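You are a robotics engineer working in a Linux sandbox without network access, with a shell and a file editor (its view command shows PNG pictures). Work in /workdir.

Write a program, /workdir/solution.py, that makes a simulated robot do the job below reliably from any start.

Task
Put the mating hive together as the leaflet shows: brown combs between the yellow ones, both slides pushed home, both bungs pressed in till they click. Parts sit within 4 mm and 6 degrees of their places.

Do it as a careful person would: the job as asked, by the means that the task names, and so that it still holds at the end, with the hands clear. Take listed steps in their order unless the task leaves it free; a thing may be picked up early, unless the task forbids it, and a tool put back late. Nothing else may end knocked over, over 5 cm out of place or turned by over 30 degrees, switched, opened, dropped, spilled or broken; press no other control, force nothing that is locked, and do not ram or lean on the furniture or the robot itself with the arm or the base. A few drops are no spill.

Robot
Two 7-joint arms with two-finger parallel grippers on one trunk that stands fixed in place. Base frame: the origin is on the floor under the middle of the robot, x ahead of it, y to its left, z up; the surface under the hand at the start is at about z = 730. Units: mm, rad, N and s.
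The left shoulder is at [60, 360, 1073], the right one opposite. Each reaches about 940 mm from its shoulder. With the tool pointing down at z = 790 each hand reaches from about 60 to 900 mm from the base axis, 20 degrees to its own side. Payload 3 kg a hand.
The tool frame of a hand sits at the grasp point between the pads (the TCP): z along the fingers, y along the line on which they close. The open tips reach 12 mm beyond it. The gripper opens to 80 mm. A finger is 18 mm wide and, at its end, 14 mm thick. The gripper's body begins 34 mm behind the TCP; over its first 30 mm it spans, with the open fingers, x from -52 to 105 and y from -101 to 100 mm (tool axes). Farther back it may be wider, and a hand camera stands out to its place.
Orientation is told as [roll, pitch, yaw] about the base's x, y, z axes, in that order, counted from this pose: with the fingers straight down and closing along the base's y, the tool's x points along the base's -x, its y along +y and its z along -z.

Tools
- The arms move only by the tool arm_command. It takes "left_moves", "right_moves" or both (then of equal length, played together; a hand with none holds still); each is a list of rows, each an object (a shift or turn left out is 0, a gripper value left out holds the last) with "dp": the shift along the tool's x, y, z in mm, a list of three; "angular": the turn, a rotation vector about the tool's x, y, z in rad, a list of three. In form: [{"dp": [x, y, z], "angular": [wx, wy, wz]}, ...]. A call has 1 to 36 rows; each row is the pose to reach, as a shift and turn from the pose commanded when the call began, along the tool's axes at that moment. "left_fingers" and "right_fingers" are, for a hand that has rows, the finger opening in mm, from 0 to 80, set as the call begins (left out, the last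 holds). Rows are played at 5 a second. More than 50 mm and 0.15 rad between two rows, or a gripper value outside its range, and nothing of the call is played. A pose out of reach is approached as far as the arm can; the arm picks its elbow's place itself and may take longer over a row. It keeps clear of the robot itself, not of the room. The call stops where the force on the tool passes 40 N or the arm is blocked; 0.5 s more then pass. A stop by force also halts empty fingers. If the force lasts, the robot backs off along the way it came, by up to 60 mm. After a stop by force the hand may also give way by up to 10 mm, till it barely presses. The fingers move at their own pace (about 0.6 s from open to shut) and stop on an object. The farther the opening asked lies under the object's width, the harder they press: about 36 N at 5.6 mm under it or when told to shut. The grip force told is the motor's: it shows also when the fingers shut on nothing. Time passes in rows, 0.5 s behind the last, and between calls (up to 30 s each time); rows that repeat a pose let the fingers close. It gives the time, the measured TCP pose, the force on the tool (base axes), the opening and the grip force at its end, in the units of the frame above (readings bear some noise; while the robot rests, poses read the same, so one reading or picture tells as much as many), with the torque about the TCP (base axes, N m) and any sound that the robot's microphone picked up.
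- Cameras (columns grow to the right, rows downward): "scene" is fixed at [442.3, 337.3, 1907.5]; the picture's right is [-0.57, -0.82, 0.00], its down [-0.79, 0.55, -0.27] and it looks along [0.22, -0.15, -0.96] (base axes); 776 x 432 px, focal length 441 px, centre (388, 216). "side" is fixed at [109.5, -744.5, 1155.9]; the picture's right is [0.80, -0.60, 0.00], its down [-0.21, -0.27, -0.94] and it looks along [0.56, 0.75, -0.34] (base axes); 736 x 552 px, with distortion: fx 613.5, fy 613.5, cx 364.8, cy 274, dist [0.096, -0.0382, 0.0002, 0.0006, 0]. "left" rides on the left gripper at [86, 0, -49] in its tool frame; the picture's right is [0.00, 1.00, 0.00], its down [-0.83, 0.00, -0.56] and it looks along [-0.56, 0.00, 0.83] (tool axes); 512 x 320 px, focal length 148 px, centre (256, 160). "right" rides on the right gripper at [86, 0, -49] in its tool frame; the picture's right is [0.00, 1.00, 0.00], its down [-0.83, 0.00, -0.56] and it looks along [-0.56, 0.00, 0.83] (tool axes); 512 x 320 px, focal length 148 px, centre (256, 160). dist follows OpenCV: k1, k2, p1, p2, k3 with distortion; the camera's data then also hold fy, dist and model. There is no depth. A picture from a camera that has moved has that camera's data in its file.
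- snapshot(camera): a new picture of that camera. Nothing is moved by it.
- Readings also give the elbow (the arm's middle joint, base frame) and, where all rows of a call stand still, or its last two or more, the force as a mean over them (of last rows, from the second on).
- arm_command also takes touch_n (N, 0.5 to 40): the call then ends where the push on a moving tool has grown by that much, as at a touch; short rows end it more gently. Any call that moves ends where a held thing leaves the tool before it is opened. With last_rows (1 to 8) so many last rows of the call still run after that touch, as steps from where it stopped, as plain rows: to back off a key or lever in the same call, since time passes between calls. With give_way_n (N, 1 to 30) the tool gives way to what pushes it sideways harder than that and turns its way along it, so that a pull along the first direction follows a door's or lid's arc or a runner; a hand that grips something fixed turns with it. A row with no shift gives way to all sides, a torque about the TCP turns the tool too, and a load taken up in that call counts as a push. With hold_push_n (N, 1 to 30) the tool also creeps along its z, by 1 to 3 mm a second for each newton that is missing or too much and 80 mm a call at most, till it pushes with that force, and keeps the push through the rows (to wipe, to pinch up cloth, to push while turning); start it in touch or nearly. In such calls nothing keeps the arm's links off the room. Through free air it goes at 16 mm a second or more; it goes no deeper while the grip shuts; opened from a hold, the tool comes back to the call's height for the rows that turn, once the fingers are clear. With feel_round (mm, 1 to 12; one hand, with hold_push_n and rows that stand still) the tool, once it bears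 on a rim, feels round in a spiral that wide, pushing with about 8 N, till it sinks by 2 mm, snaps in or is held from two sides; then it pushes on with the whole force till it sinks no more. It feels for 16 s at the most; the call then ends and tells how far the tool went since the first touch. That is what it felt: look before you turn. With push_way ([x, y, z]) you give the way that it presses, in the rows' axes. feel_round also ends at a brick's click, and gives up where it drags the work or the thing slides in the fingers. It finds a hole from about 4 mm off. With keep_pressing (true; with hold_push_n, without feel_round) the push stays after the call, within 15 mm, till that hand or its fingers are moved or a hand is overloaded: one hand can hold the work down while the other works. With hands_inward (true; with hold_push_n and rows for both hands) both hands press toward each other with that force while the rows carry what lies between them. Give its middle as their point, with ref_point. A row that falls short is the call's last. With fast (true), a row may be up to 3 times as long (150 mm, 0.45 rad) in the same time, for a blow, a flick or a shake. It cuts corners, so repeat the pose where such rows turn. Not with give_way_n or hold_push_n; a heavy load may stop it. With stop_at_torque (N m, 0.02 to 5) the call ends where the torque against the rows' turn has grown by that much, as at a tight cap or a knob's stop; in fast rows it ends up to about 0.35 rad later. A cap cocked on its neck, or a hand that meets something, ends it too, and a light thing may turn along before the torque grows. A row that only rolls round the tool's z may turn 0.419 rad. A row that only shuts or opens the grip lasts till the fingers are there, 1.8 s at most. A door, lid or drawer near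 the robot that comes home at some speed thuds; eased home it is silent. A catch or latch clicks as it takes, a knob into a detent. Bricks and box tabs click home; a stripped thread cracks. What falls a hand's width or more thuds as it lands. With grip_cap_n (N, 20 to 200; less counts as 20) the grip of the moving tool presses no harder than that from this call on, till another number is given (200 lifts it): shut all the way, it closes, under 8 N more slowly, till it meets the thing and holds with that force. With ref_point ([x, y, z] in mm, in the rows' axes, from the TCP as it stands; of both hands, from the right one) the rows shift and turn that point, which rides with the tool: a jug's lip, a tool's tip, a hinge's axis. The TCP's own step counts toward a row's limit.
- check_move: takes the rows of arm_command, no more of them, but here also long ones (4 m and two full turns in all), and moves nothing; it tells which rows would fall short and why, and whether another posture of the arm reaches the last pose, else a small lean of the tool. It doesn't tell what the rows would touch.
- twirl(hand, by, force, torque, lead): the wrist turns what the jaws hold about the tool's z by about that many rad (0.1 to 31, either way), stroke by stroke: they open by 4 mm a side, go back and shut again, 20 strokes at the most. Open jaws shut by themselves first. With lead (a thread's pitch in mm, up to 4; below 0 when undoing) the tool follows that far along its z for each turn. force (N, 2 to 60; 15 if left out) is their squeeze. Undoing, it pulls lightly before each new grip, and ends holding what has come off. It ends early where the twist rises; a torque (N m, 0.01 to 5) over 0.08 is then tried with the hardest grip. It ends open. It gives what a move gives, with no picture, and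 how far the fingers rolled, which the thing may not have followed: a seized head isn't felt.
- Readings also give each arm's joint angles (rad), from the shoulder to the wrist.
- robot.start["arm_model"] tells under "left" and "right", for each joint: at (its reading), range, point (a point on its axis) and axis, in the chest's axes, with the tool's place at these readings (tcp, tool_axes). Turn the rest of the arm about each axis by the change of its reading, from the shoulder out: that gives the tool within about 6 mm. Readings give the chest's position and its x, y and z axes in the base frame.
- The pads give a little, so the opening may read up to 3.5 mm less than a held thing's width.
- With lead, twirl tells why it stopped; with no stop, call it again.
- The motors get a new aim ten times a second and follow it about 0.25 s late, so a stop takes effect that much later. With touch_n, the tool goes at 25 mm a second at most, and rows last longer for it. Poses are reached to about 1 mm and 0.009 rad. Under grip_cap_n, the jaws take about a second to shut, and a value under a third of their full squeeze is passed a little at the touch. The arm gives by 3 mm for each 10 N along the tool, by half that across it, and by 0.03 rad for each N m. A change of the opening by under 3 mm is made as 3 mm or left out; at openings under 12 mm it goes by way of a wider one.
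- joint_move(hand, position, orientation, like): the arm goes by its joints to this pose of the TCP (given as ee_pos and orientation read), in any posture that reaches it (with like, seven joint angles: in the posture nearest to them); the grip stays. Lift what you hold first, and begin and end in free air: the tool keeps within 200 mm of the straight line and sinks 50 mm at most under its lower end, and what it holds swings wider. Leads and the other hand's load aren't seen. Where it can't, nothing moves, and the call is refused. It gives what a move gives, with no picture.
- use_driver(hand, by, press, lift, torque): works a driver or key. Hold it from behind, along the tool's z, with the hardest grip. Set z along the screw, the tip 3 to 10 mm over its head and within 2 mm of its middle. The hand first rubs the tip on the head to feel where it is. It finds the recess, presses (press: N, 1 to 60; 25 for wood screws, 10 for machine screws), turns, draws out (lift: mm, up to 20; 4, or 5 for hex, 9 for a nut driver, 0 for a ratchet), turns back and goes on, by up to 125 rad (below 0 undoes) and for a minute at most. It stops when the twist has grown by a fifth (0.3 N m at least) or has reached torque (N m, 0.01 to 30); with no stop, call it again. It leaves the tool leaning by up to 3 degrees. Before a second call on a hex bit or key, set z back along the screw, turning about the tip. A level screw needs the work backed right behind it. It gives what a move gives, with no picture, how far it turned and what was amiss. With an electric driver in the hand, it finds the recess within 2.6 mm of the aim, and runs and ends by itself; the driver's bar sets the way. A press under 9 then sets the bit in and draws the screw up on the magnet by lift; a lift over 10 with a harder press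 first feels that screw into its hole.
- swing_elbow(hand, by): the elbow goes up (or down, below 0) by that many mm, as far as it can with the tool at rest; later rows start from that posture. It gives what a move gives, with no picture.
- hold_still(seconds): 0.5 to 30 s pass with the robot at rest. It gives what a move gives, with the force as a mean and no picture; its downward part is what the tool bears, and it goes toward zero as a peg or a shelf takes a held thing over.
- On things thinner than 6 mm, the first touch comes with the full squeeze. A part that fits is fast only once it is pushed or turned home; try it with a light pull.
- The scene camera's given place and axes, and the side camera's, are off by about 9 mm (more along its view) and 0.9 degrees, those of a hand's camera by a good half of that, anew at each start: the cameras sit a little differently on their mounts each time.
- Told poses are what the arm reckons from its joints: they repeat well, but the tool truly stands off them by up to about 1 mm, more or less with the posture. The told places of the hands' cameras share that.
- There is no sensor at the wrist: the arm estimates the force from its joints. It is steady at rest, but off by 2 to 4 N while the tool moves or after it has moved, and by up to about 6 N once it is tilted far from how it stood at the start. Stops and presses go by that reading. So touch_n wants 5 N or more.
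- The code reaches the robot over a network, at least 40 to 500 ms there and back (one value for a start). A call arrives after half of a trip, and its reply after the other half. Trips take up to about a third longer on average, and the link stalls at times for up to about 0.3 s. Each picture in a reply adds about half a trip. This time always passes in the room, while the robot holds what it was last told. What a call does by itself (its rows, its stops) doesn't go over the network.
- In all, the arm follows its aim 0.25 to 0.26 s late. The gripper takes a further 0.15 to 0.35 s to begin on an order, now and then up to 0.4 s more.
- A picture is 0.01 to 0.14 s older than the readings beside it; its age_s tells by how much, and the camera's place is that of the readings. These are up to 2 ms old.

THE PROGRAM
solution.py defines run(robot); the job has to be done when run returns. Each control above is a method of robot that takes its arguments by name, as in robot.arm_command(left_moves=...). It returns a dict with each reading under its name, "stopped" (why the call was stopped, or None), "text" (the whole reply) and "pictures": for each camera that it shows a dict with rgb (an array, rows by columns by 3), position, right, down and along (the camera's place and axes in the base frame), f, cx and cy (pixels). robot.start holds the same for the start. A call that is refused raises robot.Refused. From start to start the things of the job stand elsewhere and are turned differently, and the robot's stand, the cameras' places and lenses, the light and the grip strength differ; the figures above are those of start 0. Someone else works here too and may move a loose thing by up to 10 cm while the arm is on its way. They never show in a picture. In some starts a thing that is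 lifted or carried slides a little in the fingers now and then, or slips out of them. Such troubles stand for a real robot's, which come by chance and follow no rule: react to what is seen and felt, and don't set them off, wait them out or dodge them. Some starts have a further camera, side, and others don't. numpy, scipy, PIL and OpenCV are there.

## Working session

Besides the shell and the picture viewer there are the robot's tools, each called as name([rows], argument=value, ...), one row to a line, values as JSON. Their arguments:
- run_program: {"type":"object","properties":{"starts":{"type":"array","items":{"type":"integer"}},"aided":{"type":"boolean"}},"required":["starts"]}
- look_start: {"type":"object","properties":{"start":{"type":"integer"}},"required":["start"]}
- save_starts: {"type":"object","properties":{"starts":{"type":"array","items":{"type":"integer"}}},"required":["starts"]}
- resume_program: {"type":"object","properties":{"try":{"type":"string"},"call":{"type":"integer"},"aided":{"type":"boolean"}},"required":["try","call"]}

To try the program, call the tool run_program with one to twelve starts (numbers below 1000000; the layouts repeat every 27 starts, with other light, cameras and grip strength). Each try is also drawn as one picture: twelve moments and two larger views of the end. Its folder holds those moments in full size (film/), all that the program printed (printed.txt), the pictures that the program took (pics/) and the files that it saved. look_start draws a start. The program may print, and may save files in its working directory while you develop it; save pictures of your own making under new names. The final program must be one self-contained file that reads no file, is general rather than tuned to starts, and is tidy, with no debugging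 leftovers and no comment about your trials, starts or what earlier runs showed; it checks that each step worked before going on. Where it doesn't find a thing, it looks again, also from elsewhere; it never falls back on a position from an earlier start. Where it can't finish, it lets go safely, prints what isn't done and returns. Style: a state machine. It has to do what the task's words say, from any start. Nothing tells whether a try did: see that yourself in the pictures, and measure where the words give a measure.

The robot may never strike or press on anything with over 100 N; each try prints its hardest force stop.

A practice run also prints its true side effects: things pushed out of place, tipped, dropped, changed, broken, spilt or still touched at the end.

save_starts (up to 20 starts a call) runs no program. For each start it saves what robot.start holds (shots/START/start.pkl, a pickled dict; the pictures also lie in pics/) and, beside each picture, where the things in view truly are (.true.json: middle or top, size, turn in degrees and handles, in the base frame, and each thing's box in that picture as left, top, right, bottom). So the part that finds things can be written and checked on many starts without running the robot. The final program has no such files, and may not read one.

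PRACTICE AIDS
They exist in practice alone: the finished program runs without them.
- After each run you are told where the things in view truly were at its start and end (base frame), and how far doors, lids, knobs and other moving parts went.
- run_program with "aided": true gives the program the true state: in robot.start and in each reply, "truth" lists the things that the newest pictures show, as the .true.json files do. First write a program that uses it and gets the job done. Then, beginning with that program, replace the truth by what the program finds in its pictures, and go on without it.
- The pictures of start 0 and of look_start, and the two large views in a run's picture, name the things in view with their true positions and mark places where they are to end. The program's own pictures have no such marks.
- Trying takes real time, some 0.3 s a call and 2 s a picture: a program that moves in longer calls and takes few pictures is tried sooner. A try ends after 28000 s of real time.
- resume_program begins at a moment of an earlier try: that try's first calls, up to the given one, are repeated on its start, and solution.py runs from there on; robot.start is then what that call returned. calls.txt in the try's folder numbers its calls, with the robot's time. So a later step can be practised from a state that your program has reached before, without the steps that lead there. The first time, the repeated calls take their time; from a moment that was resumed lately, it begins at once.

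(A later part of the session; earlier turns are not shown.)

run_program(starts=[130,131,132,133,134,135,136,137,139,140,141,142])

```text
start 130: the program ran to its end; ended at 875 s after 481 calls; force stops 0; side effects: none; picture: runs/038_start130/film.png
truly, at the start (base frame, mm): hive body middle [828.0, 25.0, 792.0], turned -86.0 degrees; floor slide middle [627.0, 56.0, 740.0], turned -81.0 degrees; entrance slide middle [672.0, -151.0, 735.0], turned -89.0 degrees; queen grid middle [655.0, -266.0, 788.0], turned -102.0 degrees; syrup feeder middle [613.0, -502.0, 779.0], turned 115.0 degrees; foundation frame middle [600.0, 283.0, 794.0], turned -94.0 degrees; comb frame middle [608.0, 403.0, 794.0], turned -94.0 degrees; comb frame middle [603.0, 323.0, 794.0], turned -94.0 degrees; comb frame middle [597.0, 243.0, 794.0], turned -94.0 degrees; foundation frame middle [606.0, 363.0, 794.0], turned -94.0 degrees; crown board middle [817.0, 373.0, 743.0], turned -66.0 degrees; hive roof middle [899.0, -330.0, 775.0], turned -116.0 degrees; cork bung middle [565.0, -365.0, 741.0], turned -137.0 degrees; cork bung middle [632.0, -362.0, 741.0], turned -23.0 degrees; frame rack middle [603.0, 323.0, 783.0], turned -94.0 degrees; slotted block middle [660.0, -240.0, 743.0], turned -102.0 degrees
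truly, at the end (base frame, mm): hive body middle [730.0, 6.0, 792.0], turned -90.0 degrees; floor slide middle [709.0, -11.0, 748.0], turned -90.0 degrees; entrance slide middle [731.0, 139.0, 785.0], turned -90.0 degrees; queen grid middle [730.0, -71.0, 800.0], turned -90.0 degrees; syrup feeder middle [730.0, -108.0, 797.0], turned 90.0 degrees; foundation frame middle [731.0, 92.0, 805.0], turned -90.0 degrees; comb frame middle [730.0, -13.0, 805.0], turned -90.0 degrees; comb frame middle [730.0, 56.0, 805.0], turned -90.0 degrees; comb frame middle [730.0, 22.0, 805.0], turned -90.0 degrees; foundation frame middle [731.0, -49.0, 805.0], turned 90.0 degrees; crown board middle [730.0, -10.0, 868.0], turned -90.0 degrees; hive roof middle [730.0, -12.0, 886.0], turned -90.0 degrees; cork bung middle [730.0, 70.0, 867.0], turned -168.0 degrees; cork bung middle [730.0, -90.0, 866.0], turned 7.0 degrees; frame rack middle [603.0, 323.0, 783.0], turned -94.0 degrees; slotted block middle [660.0, -240.0, 743.0], turned -102.0 degrees
brown comb 2: the left arm stopped: stopped in row 5 (left hand): the held thing left the tool; the commanded pose is now the measured one
bung 1: the right arm stopped: stopped in row 19 (right hand): the held thing left the tool; the commanded pose is now the measured one

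start 131: the program ran to its end; ended at 805 s after 441 calls; force stops 0; side effects: none; picture: runs/038_start131/film.png
truly, at the start (base frame, mm): hive body middle [826.0, 109.0, 792.0], turned -89.0 degrees; floor slide middle [616.0, 59.0, 740.0], turned -90.0 degrees; entrance slide middle [599.0, -81.0, 743.0], turned 24.0 degrees; queen grid middle [723.0, -183.0, 788.0], turned -124.0 degrees; syrup feeder middle [638.0, -292.0, 779.0], turned -93.0 degrees; foundation frame middle [644.0, 336.0, 794.0], turned -73.0 degrees; comb frame middle [610.0, 451.0, 794.0], turned -73.0 degrees; comb frame middle [633.0, 375.0, 794.0], turned -73.0 degrees; comb frame middle [655.0, 298.0, 794.0], turned -73.0 degrees; foundation frame middle [621.0, 413.0, 794.0], turned -73.0 degrees; crown board middle [830.0, 432.0, 743.0], turned 87.0 degrees; hive roof middle [956.0, -289.0, 775.0], turned 81.0 degrees; cork bung middle [610.0, -361.0, 741.0], turned 177.0 degrees; cork bung middle [772.0, -370.0, 741.0], turned 5.0 degrees; slotted block middle [738.0, -161.0, 743.0], turned -124.0 degrees; frame rack middle [633.0, 375.0, 783.0], turned -73.0 degrees
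truly, at the end (base frame, mm): hive body middle [730.0, 87.0, 792.0], turned -90.0 degrees; floor slide middle [709.0, 69.0, 748.0], turned -90.0 degrees; entrance slide middle [730.0, 220.0, 785.0], turned -90.0 degrees; queen grid middle [732.0, 9.0, 800.0], turned -90.0 degrees; syrup feeder middle [731.0, -28.0, 797.0], turned -90.0 degrees; foundation frame middle [731.0, 173.0, 805.0], turned -90.0 degrees; comb frame middle [730.0, 67.0, 805.0], turned -90.0 degrees; comb frame middle [731.0, 138.0, 805.0], turned -90.0 degrees; comb frame middle [731.0, 103.0, 805.0], turned -89.0 degrees; foundation frame middle [730.0, 32.0, 805.0], turned -89.0 degrees; crown board middle [728.0, 69.0, 868.0], turned 90.0 degrees; hive roof middle [729.0, 70.0, 886.0], turned 90.0 degrees; cork bung middle [728.0, -11.0, 866.0], turned 178.0 degrees; cork bung middle [727.0, 149.0, 866.0], turned 65.0 degrees; frame rack middle [633.0, 376.0, 783.0], turned -73.0 degrees

start 132: the program ran to its end; ended at 289 s after 97 calls; force stops 0; side effects: none; picture: runs/038_start132/film.png
truly, at the start (base frame, mm): hive body middle [850.0, 46.0, 792.0], turned -93.0 degrees; floor slide middle [649.0, -21.0, 740.0], turned -103.0 degrees; entrance slide middle [672.0, -205.0, 772.0], turned -73.0 degrees; queen grid middle [690.0, -266.0, 788.0], turned -73.0 degrees; syrup feeder middle [728.0, -492.0, 779.0], turned 55.0 degrees; foundation frame middle [597.0, 234.0, 794.0], turned -90.0 degrees; comb frame middle [598.0, 354.0, 794.0], turned -90.0 degrees; comb frame middle [597.0, 274.0, 794.0], turned -90.0 degrees; comb frame middle [597.0, 194.0, 794.0], turned -90.0 degrees; foundation frame middle [598.0, 314.0, 794.0], turned -90.0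 degrees; crown board middle [827.0, 362.0, 743.0], turned -89.0 degrees; hive roof middle [928.0, -286.0, 775.0], turned -178.0 degrees; cork bung middle [615.0, -420.0, 741.0], turned -20.0 degrees; cork bung middle [712.0, -341.0, 741.0], turned -31.0 degrees; frame rack middle [597.0, 274.0, 783.0], turned -90.0 degrees; slotted block middle [682.0, -241.0, 743.0], turned -73.0 degrees
truly, at the end (base frame, mm): hive body middle [866.0, 45.0, 792.0], turned -92.0 degrees; floor slide middle [844.0, 28.0, 748.0], turned -92.0 degrees; entrance slide middle [672.0, -205.0, 772.0], turned -73.0 degrees; queen grid middle [690.0, -266.0, 788.0], turned -73.0 degrees; syrup feeder middle [728.0, -492.0, 779.0], turned 55.0 degrees; foundation frame middle [597.0, 234.0, 794.0], turned -90.0 degrees; comb frame middle [598.0, 354.0, 794.0], turned -90.0 degrees; comb frame middle [597.0, 274.0, 794.0], turned -90.0 degrees; comb frame middle [597.0, 194.0, 794.0], turned -90.0 degrees; foundation frame middle [598.0, 314.0, 794.0], turned -90.0 degrees; crown board middle [827.0, 362.0, 743.0], turned -89.0 degrees; hive roof middle [928.0, -286.0, 775.0], turned -178.0 degrees; cork bung middle [615.0, -420.0, 741.0], turned -20.0 degrees; cork bung middle [712.0, -341.0, 741.0], turned -31.0 degrees; frame rack middle [597.0, 274.0, 783.0], turned -90.0 degrees; slotted block middle [682.0, -241.0, 743.0], turned -73.0 degrees
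entrance slide: no way to do it
entrance slide: no way to do it
entrance slide: no way to do it
Not done: entrance slide
Not done: queen grid
Not done: feeder
Not done: brown comb 2
Not done: brown comb 1
Not done: brown comb 3
Not done: yellow frame by the grid
Not done: yellow frame by the entrance
Not done: crown board
Not done: bung 1
Not done: bung 2
Not done: roof

start 133: the program ran to its end; ended at 372 s after 138 calls; force stops 0; side effects: none; picture: runs/038_start133/film.png
truly, at the start (base frame, mm): hive body middle [845.0, 23.0, 792.0], turned -82.0 degrees; floor slide middle [607.0, 35.0, 740.0], turned -89.0 degrees; entrance slide middle [648.0, -186.0, 772.0], turned -82.0 degrees; queen grid middle [657.0, -249.0, 788.0], turned -82.0 degrees; syrup feeder middle [603.0, -329.0, 779.0], turned -78.0 degrees; foundation frame middle [615.0, 300.0, 794.0], turned -108.0 degrees; comb frame middle [653.0, 414.0, 794.0], turned -108.0 degrees; comb frame middle [628.0, 338.0, 794.0], turned -108.0 degrees; comb frame middle [603.0, 262.0, 794.0], turned -108.0 degrees; foundation frame middle [640.0, 376.0, 794.0], turned -108.0 degrees; crown board middle [844.0, 435.0, 743.0], turned -97.0 degrees; hive roof middle [936.0, -387.0, 775.0], turned -157.0 degrees; cork bung middle [621.0, -461.0, 741.0], turned 3.0 degrees; cork bung middle [701.0, -429.0, 741.0], turned -66.0 degrees; frame rack middle [628.0, 338.0, 783.0], turned -108.0 degrees; slotted block middle [653.0, -223.0, 743.0], turned -82.0 degrees
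truly, at the end (base frame, mm): hive body middle [731.0, 8.0, 792.0], turned -90.0 degrees; floor slide middle [709.0, -9.0, 748.0], turned -90.0 degrees; entrance slide middle [731.0, 141.0, 785.0], turned -90.0 degrees; queen grid middle [614.0, -207.0, 758.0], turned 143.0 degrees; syrup feeder middle [603.0, -329.0, 779.0], turned -78.0 degrees; foundation frame middle [615.0, 300.0, 794.0], turned -108.0 degrees; comb frame middle [653.0, 414.0, 794.0], turned -108.0 degrees; comb frame middle [628.0, 338.0, 794.0], turned -108.0 degrees; comb frame middle [603.0, 262.0, 794.0], turned -108.0 degrees; foundation frame middle [640.0, 376.0, 794.0], turned -108.0 degrees; crown board middle [844.0, 435.0, 743.0], turned -97.0 degrees; hive roof middle [936.0, -387.0, 775.0], turned -157.0 degrees; cork bung middle [621.0, -461.0, 741.0], turned 3.0 degrees; cork bung middle [701.0, -429.0, 741.0], turned -66.0 degrees; frame rack middle [628.0, 338.0, 783.0], turned -108.0 degrees; slotted block middle [650.0, -218.0, 743.0], turned -79.0 degrees
queen grid: the right arm stopped: stopped in row 6 (right hand): the held thing left the tool; the commanded pose is now the measured one
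queen grid: no way to do it
queen grid: no way to do it
queen grid: no way to do it
Not done: queen grid
Not done: feeder
Not done: brown comb 2
Not done: brown comb 1
Not done: brown comb 3
Not done: yellow frame by the grid
Not done: yellow frame by the entrance
Not done: crown board
Not done: bung 1
Not done: bung 2
Not done: roof

start 134: the program ran to its end; ended at 996 s after 494 calls; force stops 0; side effects: none; picture: runs/038_start134/film.png
truly, at the start (base frame, mm): hive body middle [879.0, -15.0, 792.0], turned -101.0 degrees; floor slide middle [678.0, -37.0, 740.0], turned -93.0 degrees; entrance slide middle [678.0, -194.0, 772.0], turned -86.0 degrees; queen grid middle [682.0, -258.0, 788.0], turned -86.0 degrees; syrup feeder middle [652.0, -362.0, 779.0], turned -78.0 degrees; foundation frame middle [648.0, 157.0, 794.0], turned -92.0 degrees; comb frame middle [652.0, 277.0, 794.0], turned -92.0 degrees; comb frame middle [649.0, 197.0, 794.0], turned -92.0 degrees; comb frame middle [647.0, 117.0, 794.0], turned -92.0 degrees; foundation frame middle [651.0, 237.0, 794.0], turned -92.0 degrees; crown board middle [847.0, 332.0, 743.0], turned -104.0 degrees; hive roof middle [965.0, -400.0, 775.0], turned 157.0 degrees; cork bung middle [749.0, -380.0, 741.0], turned -23.0 degrees; cork bung middle [727.0, -464.0, 741.0], turned -137.0 degrees; frame rack middle [649.0, 197.0, 783.0], turned -92.0 degrees; slotted block middle [680.0, -231.0, 743.0], turned -86.0 degrees
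truly, at the end (base frame, mm): hive body middle [793.0, -14.0, 792.0], turned -100.0 degrees; floor slide middle [767.0, -28.0, 748.0], turned -100.0 degrees; entrance slide middle [817.0, 116.0, 785.0], turned -100.0 degrees; queen grid middle [780.0, -92.0, 800.0], turned -100.0 degrees; syrup feeder middle [773.0, -128.0, 797.0], turned -100.0 degrees; foundation frame middle [782.0, -68.0, 805.0], turned -101.0 degrees; comb frame middle [800.0, 35.0, 805.0], turned -100.0 degrees; comb frame middle [795.0, 0.0, 805.0], turned -100.0 degrees; comb frame middle [790.0, -35.0, 805.0], turned -100.0 degrees; foundation frame middle [808.0, 70.0, 805.0], turned -100.0 degrees; crown board middle [788.0, -32.0, 868.0], turned -100.0 degrees; hive roof middle [789.0, -33.0, 886.0], turned -100.0 degrees; cork bung middle [803.0, 47.0, 866.0], turned -4.0 degrees; cork bung middle [774.0, -110.0, 866.0], turned -108.0 degrees; frame rack middle [649.0, 197.0, 783.0], turned -91.0 degrees; slotted block middle [681.0, -232.0, 743.0], turned -86.0 degrees
entrance slide: the left arm stopped: stopped in row 8 (left hand): the held thing left the tool; the commanded pose is now the measured one
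bung 2: the right arm stopped: stopped in row 10 (right hand): the held thing left the tool; the commanded pose is now the measured one

start 135: the program ran to its end; ended at 817 s after 404 calls; force stops 0; side effects: none; picture: runs/038_start135/film.png
truly, at the start (base frame, mm): hive body middle [847.0, 42.0, 792.0], turned -81.0 degrees; floor slide middle [630.0, 35.0, 740.0], turned -88.0 degrees; entrance slide middle [623.0, -138.0, 772.0], turned -76.0 degrees; queen grid middle [639.0, -200.0, 788.0], turned -76.0 degrees; syrup feeder middle [630.0, -287.0, 779.0], turned -91.0 degrees; foundation frame middle [607.0, 262.0, 794.0], turned -87.0 degrees; comb frame middle [601.0, 382.0, 794.0], turned -87.0 degrees; comb frame middle [605.0, 302.0, 794.0], turned -87.0 degrees; comb frame middle [609.0, 222.0, 794.0], turned -87.0 degrees; foundation frame middle [603.0, 342.0, 794.0], turned -87.0 degrees; crown board middle [795.0, 406.0, 743.0], turned -99.0 degrees; hive roof middle [893.0, -335.0, 775.0], turned -13.0 degrees; cork bung middle [594.0, -383.0, 741.0], turned -19.0 degrees; cork bung middle [652.0, -360.0, 741.0], turned -16.0 degrees; frame rack middle [605.0, 302.0, 783.0], turned -87.0 degrees; slotted block middle [632.0, -174.0, 743.0], turned -76.0 degrees
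truly, at the end (base frame, mm): hive body middle [758.0, 29.0, 792.0], turned -80.0 degrees; floor slide middle [740.0, 8.0, 748.0], turned -80.0 degrees; entrance slide middle [735.0, 159.0, 785.0], turned -80.0 degrees; queen grid middle [770.0, -48.0, 800.0], turned -80.0 degrees; syrup feeder middle [777.0, -85.0, 797.0], turned -80.0 degrees; foundation frame middle [769.0, -19.0, 809.0], turned -75.0 degrees; comb frame middle [762.0, 9.0, 805.0], turned 100.0 degrees; comb frame middle [748.0, 77.0, 805.0], turned -80.0 degrees; comb frame middle [756.0, 44.0, 805.0], turned -80.0 degrees; foundation frame middle [742.0, 112.0, 805.0], turned -80.0 degrees; crown board middle [760.0, 11.0, 870.0], turned -80.0 degrees; hive roof middle [761.0, 12.0, 888.0], turned 100.0 degrees; cork bung middle [774.0, -67.0, 868.0], turned -8.0 degrees; frame rack middle [605.0, 301.0, 783.0], turned -87.0 degrees; slotted block middle [632.0, -174.0, 743.0], turned -76.0 degrees
yellow frame by the grid: the foundation isn't where it was
yellow frame by the grid: it may be a little off its place, but can't be reached to mend that
bung 1: the bung isn't where it was

start 136: the program ran to its end; ended at 839 s after 455 calls; force stops 0; side effects: none; picture: runs/038_start136/film.png
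truly, at the start (base frame, mm): hive body middle [897.0, -13.0, 792.0], turned -164.0 degrees; floor slide middle [629.0, 70.0, 740.0], turned -86.0 degrees; entrance slide middle [624.0, -95.0, 772.0], turned -79.0 degrees; queen grid middle [636.0, -158.0, 788.0], turned -79.0 degrees; syrup feeder middle [651.0, -257.0, 779.0], turned -102.0 degrees; foundation frame middle [616.0, 279.0, 794.0], turned -108.0 degrees; comb frame middle [653.0, 393.0, 794.0], turned -108.0 degrees; comb frame middle [629.0, 317.0, 794.0], turned -108.0 degrees; comb frame middle [604.0, 241.0, 794.0], turned -108.0 degrees; foundation frame middle [641.0, 355.0, 794.0], turned -108.0 degrees; crown board middle [835.0, 433.0, 743.0], turned -92.0 degrees; hive roof middle [840.0, -311.0, 775.0], turned 102.0 degrees; cork bung middle [608.0, -336.0, 741.0], turned -30.0 degrees; cork bung middle [677.0, -400.0, 741.0], turned -118.0 degrees; frame rack middle [629.0, 317.0, 783.0], turned -108.0 degrees; slotted block middle [631.0, -132.0, 743.0], turned -79.0 degrees
truly, at the end (base frame, mm): hive body middle [768.0, 26.0, 792.0], turned -79.0 degrees; floor slide middle [750.0, 4.0, 748.0], turned -80.0 degrees; entrance slide middle [744.0, 156.0, 785.0], turned -79.0 degrees; queen grid middle [781.0, -50.0, 800.0], turned -79.0 degrees; syrup feeder middle [789.0, -87.0, 797.0], turned -79.0 degrees; foundation frame middle [753.0, 110.0, 805.0], turned -80.0 degrees; comb frame middle [765.0, 41.0, 805.0], turned -80.0 degrees; comb frame middle [772.0, 7.0, 805.0], turned 101.0 degrees; comb frame middle [758.0, 76.0, 805.0], turned -79.0 degrees; foundation frame middle [777.0, -28.0, 805.0], turned 100.0 degrees; crown board middle [771.0, 7.0, 868.0], turned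 -80.0 degrees; hive roof middle [772.0, 7.0, 886.0], turned 100.0 degrees; cork bung middle [757.0, 86.0, 867.0], turned -82.0 degrees; frame rack middle [629.0, 318.0, 783.0], turned -108.0 degrees; slotted block middle [631.0, -132.0, 743.0], turned -79.0 degrees
floor slide: the floor isn't where it was

start 137: the program ran to its end; ended at 949 s after 511 calls; force stops 0; side effects: none; picture: runs/038_start137/film.png
truly, at the start (base frame, mm): hive body middle [830.0, 67.0, 792.0], turned 83.0 degrees; floor slide middle [625.0, 61.0, 740.0], turned 90.0 degrees; entrance slide middle [644.0, -182.0, 772.0], turned -93.0 degrees; queen grid middle [641.0, -246.0, 788.0], turned -93.0 degrees; syrup feeder middle [617.0, -323.0, 779.0], turned -75.0 degrees; foundation frame middle [632.0, 296.0, 794.0], turned -92.0 degrees; comb frame middle [637.0, 416.0, 794.0], turned -92.0 degrees; comb frame middle [633.0, 336.0, 794.0], turned -92.0 degrees; comb frame middle [630.0, 256.0, 794.0], turned -92.0 degrees; foundation frame middle [635.0, 376.0, 794.0], turned -92.0 degrees; crown board middle [816.0, 449.0, 743.0], turned 84.0 degrees; hive roof middle [922.0, -360.0, 775.0], turned -155.0 degrees; cork bung middle [606.0, -467.0, 741.0], turned 104.0 degrees; cork bung middle [692.0, -422.0, 741.0], turned 18.0 degrees; frame rack middle [633.0, 336.0, 783.0], turned -92.0 degrees; slotted block middle [642.0, -219.0, 743.0], turned -93.0 degrees
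truly, at the end (base frame, mm): hive body middle [730.0, 7.0, 792.0], turned -90.0 degrees; floor slide middle [708.0, -11.0, 748.0], turned -90.0 degrees; entrance slide middle [730.0, 139.0, 785.0], turned -90.0 degrees; queen grid middle [732.0, -71.0, 800.0], turned -90.0 degrees; syrup feeder middle [731.0, -108.0, 797.0], turned -89.0 degrees; foundation frame middle [730.0, 93.0, 805.0], turned 91.0 degrees; comb frame middle [729.0, -13.0, 805.0], turned -90.0 degrees; comb frame middle [729.0, 57.0, 805.0], turned -90.0 degrees; comb frame middle [729.0, 22.0, 805.0], turned -90.0 degrees; foundation frame middle [731.0, -47.0, 805.0], turned 90.0 degrees; crown board middle [730.0, -9.0, 868.0], turned 90.0 degrees; hive roof middle [731.0, -10.0, 886.0], turned -89.0 degrees; cork bung middle [730.0, -89.0, 866.0], turned 134.0 degrees; frame rack middle [633.0, 336.0, 783.0], turned -92.0 degrees; slotted block middle [643.0, -218.0, 743.0], turned -93.0 degrees
yellow frame by the entrance: the left arm stopped: stopped in row 15 (left hand): the held thing left the tool; the commanded pose is now the measured one

start 139: the program ran to its end; ended at 760 s after 444 calls; force stops 0; side effects: none; picture: runs/038_start139/film.png
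truly, at the start (base frame, mm): hive body middle [828.0, 88.0, 792.0], turned -98.0 degrees; floor slide middle [634.0, 66.0, 740.0], turned -87.0 degrees; entrance slide middle [631.0, -127.0, 772.0], turned -98.0 degrees; queen grid middle [622.0, -190.0, 788.0], turned -98.0 degrees; syrup feeder middle [671.0, -263.0, 779.0], turned -83.0 degrees; foundation frame middle [646.0, 346.0, 794.0], turned -92.0 degrees; comb frame middle [649.0, 466.0, 794.0], turned -92.0 degrees; comb frame middle [647.0, 386.0, 794.0], turned -92.0 degrees; comb frame middle [645.0, 306.0, 794.0], turned -92.0 degrees; foundation frame middle [648.0, 426.0, 794.0], turned -92.0 degrees; crown board middle [840.0, 470.0, 743.0], turned -94.0 degrees; hive roof middle [852.0, -343.0, 775.0], turned -93.0 degrees; cork bung middle [574.0, -318.0, 741.0], turned 35.0 degrees; cork bung middle [682.0, -337.0, 741.0], turned -8.0 degrees; frame rack middle [647.0, 386.0, 783.0], turned -92.0 degrees; slotted block middle [626.0, -164.0, 743.0], turned -98.0 degrees
truly, at the end (base frame, mm): hive body middle [732.0, 47.0, 792.0], turned -95.0 degrees; floor slide middle [708.0, 31.0, 748.0], turned -95.0 degrees; entrance slide middle [744.0, 179.0, 785.0], turned -95.0 degrees; queen grid middle [725.0, -32.0, 800.0], turned -95.0 degrees; syrup feeder middle [722.0, -68.0, 797.0], turned -94.0 degrees; foundation frame middle [739.0, 132.0, 805.0], turned -95.0 degrees; comb frame middle [729.0, 27.0, 805.0], turned -95.0 degrees; comb frame middle [736.0, 97.0, 805.0], turned -95.0 degrees; comb frame middle [733.0, 62.0, 805.0], turned -95.0 degrees; foundation frame middle [728.0, -7.0, 805.0], turned -95.0 degrees; crown board middle [730.0, 29.0, 868.0], turned -95.0 degrees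; hive roof middle [730.0, 28.0, 886.0], turned -95.0 degrees; cork bung middle [737.0, 109.0, 866.0], turned -30.0 degrees; cork bung middle [723.0, -51.0, 866.0], turned 17.0 degrees; frame rack middle [647.0, 386.0, 783.0], turned -92.0 degrees; slotted block middle [626.0, -163.0, 743.0], turned -97.0 degrees
brown comb 3: the left arm stopped: stopped in row 16 (left hand): the held thing left the tool; the commanded pose is now the measured one

start 140: the program ran to its end; ended at 1115 s after 506 calls; force stops 1, the hardest at 41 N; side effects: none; picture: runs/038_start140/film.png
truly, at the start (base frame, mm): hive body middle [924.0, -158.0, 792.0], turned 26.0 degrees; floor slide middle [637.0, -101.0, 740.0], turned -81.0 degrees; entrance slide middle [619.0, -269.0, 772.0], turned -105.0 degrees; queen grid middle [603.0, -331.0, 788.0], turned -105.0 degrees; syrup feeder middle [644.0, -429.0, 779.0], turned -88.0 degrees; foundation frame middle [627.0, 134.0, 794.0], turned -95.0 degrees; comb frame middle [636.0, 253.0, 794.0], turned -95.0 degrees; comb frame middle [630.0, 174.0, 794.0], turned -95.0 degrees; comb frame middle [624.0, 94.0, 794.0], turned -95.0 degrees; foundation frame middle [633.0, 213.0, 794.0], turned -95.0 degrees; crown board middle [799.0, 248.0, 743.0], turned -92.0 degrees; hive roof middle [865.0, -484.0, 775.0], turned -69.0 degrees; cork bung middle [593.0, -545.0, 741.0], turned -61.0 degrees; cork bung middle [667.0, -539.0, 741.0], turned 155.0 degrees; slotted block middle [609.0, -306.0, 743.0], turned -105.0 degrees; frame rack middle [630.0, 174.0, 783.0], turned -95.0 degrees
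truly, at the end (base frame, mm): hive body middle [751.0, -69.0, 792.0], turned -100.0 degrees; floor slide middle [727.0, -83.0, 748.0], turned -100.0 degrees; entrance slide middle [773.0, 62.0, 785.0], turned -99.0 degrees; queen grid middle [739.0, -146.0, 800.0], turned -100.0 degrees; syrup feeder middle [729.0, -183.0, 797.0], turned -100.0 degrees; foundation frame middle [742.0, -123.0, 805.0], turned -100.0 degrees; comb frame middle [754.0, -54.0, 805.0], turned 81.0 degrees; comb frame middle [759.0, -19.0, 805.0], turned -99.0 degrees; comb frame middle [749.0, -89.0, 805.0], turned -99.0 degrees; foundation frame middle [765.0, 15.0, 805.0], turned -100.0 degrees; crown board middle [749.0, -86.0, 868.0], turned -100.0 degrees; hive roof middle [747.0, -87.0, 886.0], turned -99.0 degrees; slotted block middle [609.0, -306.0, 743.0], turned -105.0 degrees; frame rack middle [630.0, 173.0, 783.0], turned -94.0 degrees
floor slide: the left arm stopped: stopped in row 8 (left hand): the held thing left the tool; the commanded pose is now the measured one
yellow frame by the entrance: the right arm stopped: stopped in row 8 (right hand): the held thing left the tool; the commanded pose is now the measured one

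start 141: the program ran to its end; ended at 1073 s after 494 calls; force stops 0; side effects: none; picture: runs/038_start141/film.png
truly, at the start (base frame, mm): hive body middle [823.0, 14.0, 792.0], turned -95.0 degrees; floor slide middle [639.0, 45.0, 740.0], turned -86.0 degrees; entrance slide middle [620.0, -163.0, 772.0], turned -73.0 degrees; queen grid middle [639.0, -224.0, 788.0], turned -73.0 degrees; syrup feeder middle [646.0, -310.0, 779.0], turned -81.0 degrees; foundation frame middle [610.0, 287.0, 794.0], turned -84.0 degrees; comb frame middle [598.0, 406.0, 794.0], turned -84.0 degrees; comb frame middle [606.0, 327.0, 794.0], turned -84.0 degrees; comb frame middle [614.0, 247.0, 794.0], turned -84.0 degrees; foundation frame middle [602.0, 366.0, 794.0], turned -84.0 degrees; crown board middle [788.0, 348.0, 743.0], turned -91.0 degrees; hive roof middle [863.0, -359.0, 775.0], turned -113.0 degrees; cork bung middle [658.0, -485.0, 741.0], turned -32.0 degrees; cork bung middle [582.0, -381.0, 741.0], turned 66.0 degrees; frame rack middle [606.0, 327.0, 783.0], turned -84.0 degrees; slotted block middle [631.0, -199.0, 743.0], turned -73.0 degrees
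truly, at the end (base frame, mm): hive body middle [745.0, 27.0, 792.0], turned -100.0 degrees; floor slide middle [720.0, 14.0, 748.0], turned -100.0 degrees; entrance slide middle [769.0, 157.0, 785.0], turned -100.0 degrees; queen grid middle [731.0, -50.0, 800.0], turned -100.0 degrees; syrup feeder middle [725.0, -87.0, 797.0], turned -100.0 degrees; foundation frame middle [736.0, -27.0, 805.0], turned -100.0 degrees; comb frame middle [740.0, 8.0, 805.0], turned -100.0 degrees; comb frame middle [752.0, 76.0, 805.0], turned -100.0 degrees; comb frame middle [748.0, 42.0, 805.0], turned -100.0 degrees; foundation frame middle [759.0, 110.0, 805.0], turned -100.0 degrees; crown board middle [741.0, 9.0, 868.0], turned -101.0 degrees; hive roof middle [742.0, 8.0, 886.0], turned -100.0 degrees; cork bung middle [727.0, -69.0, 866.0], turned 18.0 degrees; cork bung middle [756.0, 88.0, 866.0], turned 25.0 degrees; frame rack middle [606.0, 326.0, 783.0], turned -84.0 degrees; slotted block middle [631.0, -199.0, 743.0], turned -73.0 degrees
yellow frame by the grid: the left arm stopped: stopped in row 9 (left hand): the held thing left the tool; the commanded pose is now the measured one
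yellow frame by the entrance: the left arm stopped: stopped in row 7 (left hand): the held thing left the tool; the commanded pose is now the measured one

start 142: the program ran to its end; ended at 1033 s after 478 calls; force stops 0; side effects: none; picture: runs/038_start142/film.png
truly, at the start (base frame, mm): hive body middle [851.0, 99.0, 792.0], turned 89.0 degrees; floor slide middle [635.0, 53.0, 740.0], turned -96.0 degrees; entrance slide middle [626.0, -103.0, 772.0], turned -75.0 degrees; queen grid middle [642.0, -165.0, 788.0], turned -75.0 degrees; syrup feeder middle [704.0, -432.0, 779.0], turned 78.0 degrees; foundation frame middle [614.0, 251.0, 794.0], turned -90.0 degrees; comb frame middle [613.0, 371.0, 794.0], turned -90.0 degrees; comb frame middle [613.0, 291.0, 794.0], turned -90.0 degrees; comb frame middle [614.0, 211.0, 794.0], turned -90.0 degrees; foundation frame middle [613.0, 331.0, 794.0], turned -90.0 degrees; crown board middle [823.0, 445.0, 743.0], turned 65.0 degrees; hive roof middle [922.0, -296.0, 775.0], turned -105.0 degrees; cork bung middle [591.0, -375.0, 741.0], turned -4.0 degrees; cork bung middle [623.0, -239.0, 741.0], turned 131.0 degrees; frame rack middle [613.0, 291.0, 783.0], turned -90.0 degrees; slotted block middle [635.0, -139.0, 743.0], turned -75.0 degrees
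truly, at the end (base frame, mm): hive body middle [765.0, 25.0, 792.0], turned -80.0 degrees; floor slide middle [746.0, 3.0, 748.0], turned -81.0 degrees; entrance slide middle [744.0, 155.0, 785.0], turned -80.0 degrees; queen grid middle [777.0, -52.0, 800.0], turned -81.0 degrees; syrup feeder middle [785.0, -87.0, 797.0], turned 100.0 degrees; foundation frame middle [775.0, -29.0, 805.0], turned -81.0 degrees; comb frame middle [768.0, 5.0, 805.0], turned 99.0 degrees; comb frame middle [757.0, 74.0, 805.0], turned -80.0 degrees; comb frame middle [764.0, 40.0, 805.0], turned -81.0 degrees; foundation frame middle [750.0, 109.0, 805.0], turned -81.0 degrees; crown board middle [771.0, 7.0, 868.0], turned -81.0 degrees; hive roof middle [771.0, 6.0, 886.0], turned -80.0 degrees; cork bung middle [758.0, 86.0, 866.0], turned 95.0 degrees; cork bung middle [784.0, -72.0, 866.0], turned 140.0 degrees; frame rack middle [613.0, 291.0, 783.0], turned -90.0 degrees; slotted block middle [635.0, -138.0, 743.0], turned -76.0 degrees
bung 2: the crown isn't where it was
```

```bash
cd /workdir && ls && wc -l src/*.py && cat mk2 && ls dev runs | head -120
```

```text
__pycache__
dev
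mk
mk2
pics
runs
shots
solution.py
src
src_bak_0
src_bak_1
src_bak_2
src_bak_3
start0
tools
v
   207 src/a_geom.py
    94 src/b_model.py
   203 src/c_fit.py
   233 src/d_find.py
   140 src/d_hunt.py
   183 src/e_arm.py
   568 src/f_plan.py
   170 src/g_bench.py
   462 src/h_job.py
     4 src/z_run.py
  2264 total
#!/bin/bash
# ./mk2 "dict(resume=('runs/016_start0',80),stop='feeder')"
cd /workdir; (cat src/[a-y]*.py; echo; echo "CFG=${1:-dict()}"; cat dev/dbg2.py) > solution.py; python -m py_compile solution.py
dev:
base0.py
cases.py
cases2.py
col.py
col2.py
dbg.py
dbg2.py
dims.py
drops.py
e1.py
e2.py
e3.py
e4.py
ed.py
env.py
episodes.pkl
episodes.py
fitdims.py
good.pkl
hist.py
leaf.pkl
leaf.py
lg
lib.py
m1.py
p1.py
p2.py
p3.py
p4.py
p5.py
par
refine.py
rel.py
sd
show.py
slips.py
sm
sv.py
t_all.py
t_bung.py
t_crown.py
t_e.py
t_find.py
t_fr.py
t_held.py
t_held2.py
t_hunt.py
t_none.py
t_pl.py
t_plan.py
t_pres.py
t_resc.py
t_st.py
t_watch.py
t_watch2.py
t_why.py
th
tk
tp
tr
x1.py
x2.py
x3.py
x4.py
x5.py
x6.py
x7.py
x8.py
x9.py
xb.py

runs:
003_start0
004_start0
005_start0
006_start17
006_start3
006_start5
007_start0
008_start0
009_start0
010_start0
011_start0
012_start9
013_start18
014_start28
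014_start29
014_start34
014_start36
014_start37
014_start38
014_start41
014_start47
014_start50
014_start53
015_start10
016_start0
017_start0
018_start0
019_start0
019_start13
019_start16
019_start25
019_start4
019_start6
019_start8
019_start9
020_start16
021_start0
022_start0
023_start0
024_start0
024_start13
024_start6
024_start9
025_start0
026_start1
026_start11
026_start12
```

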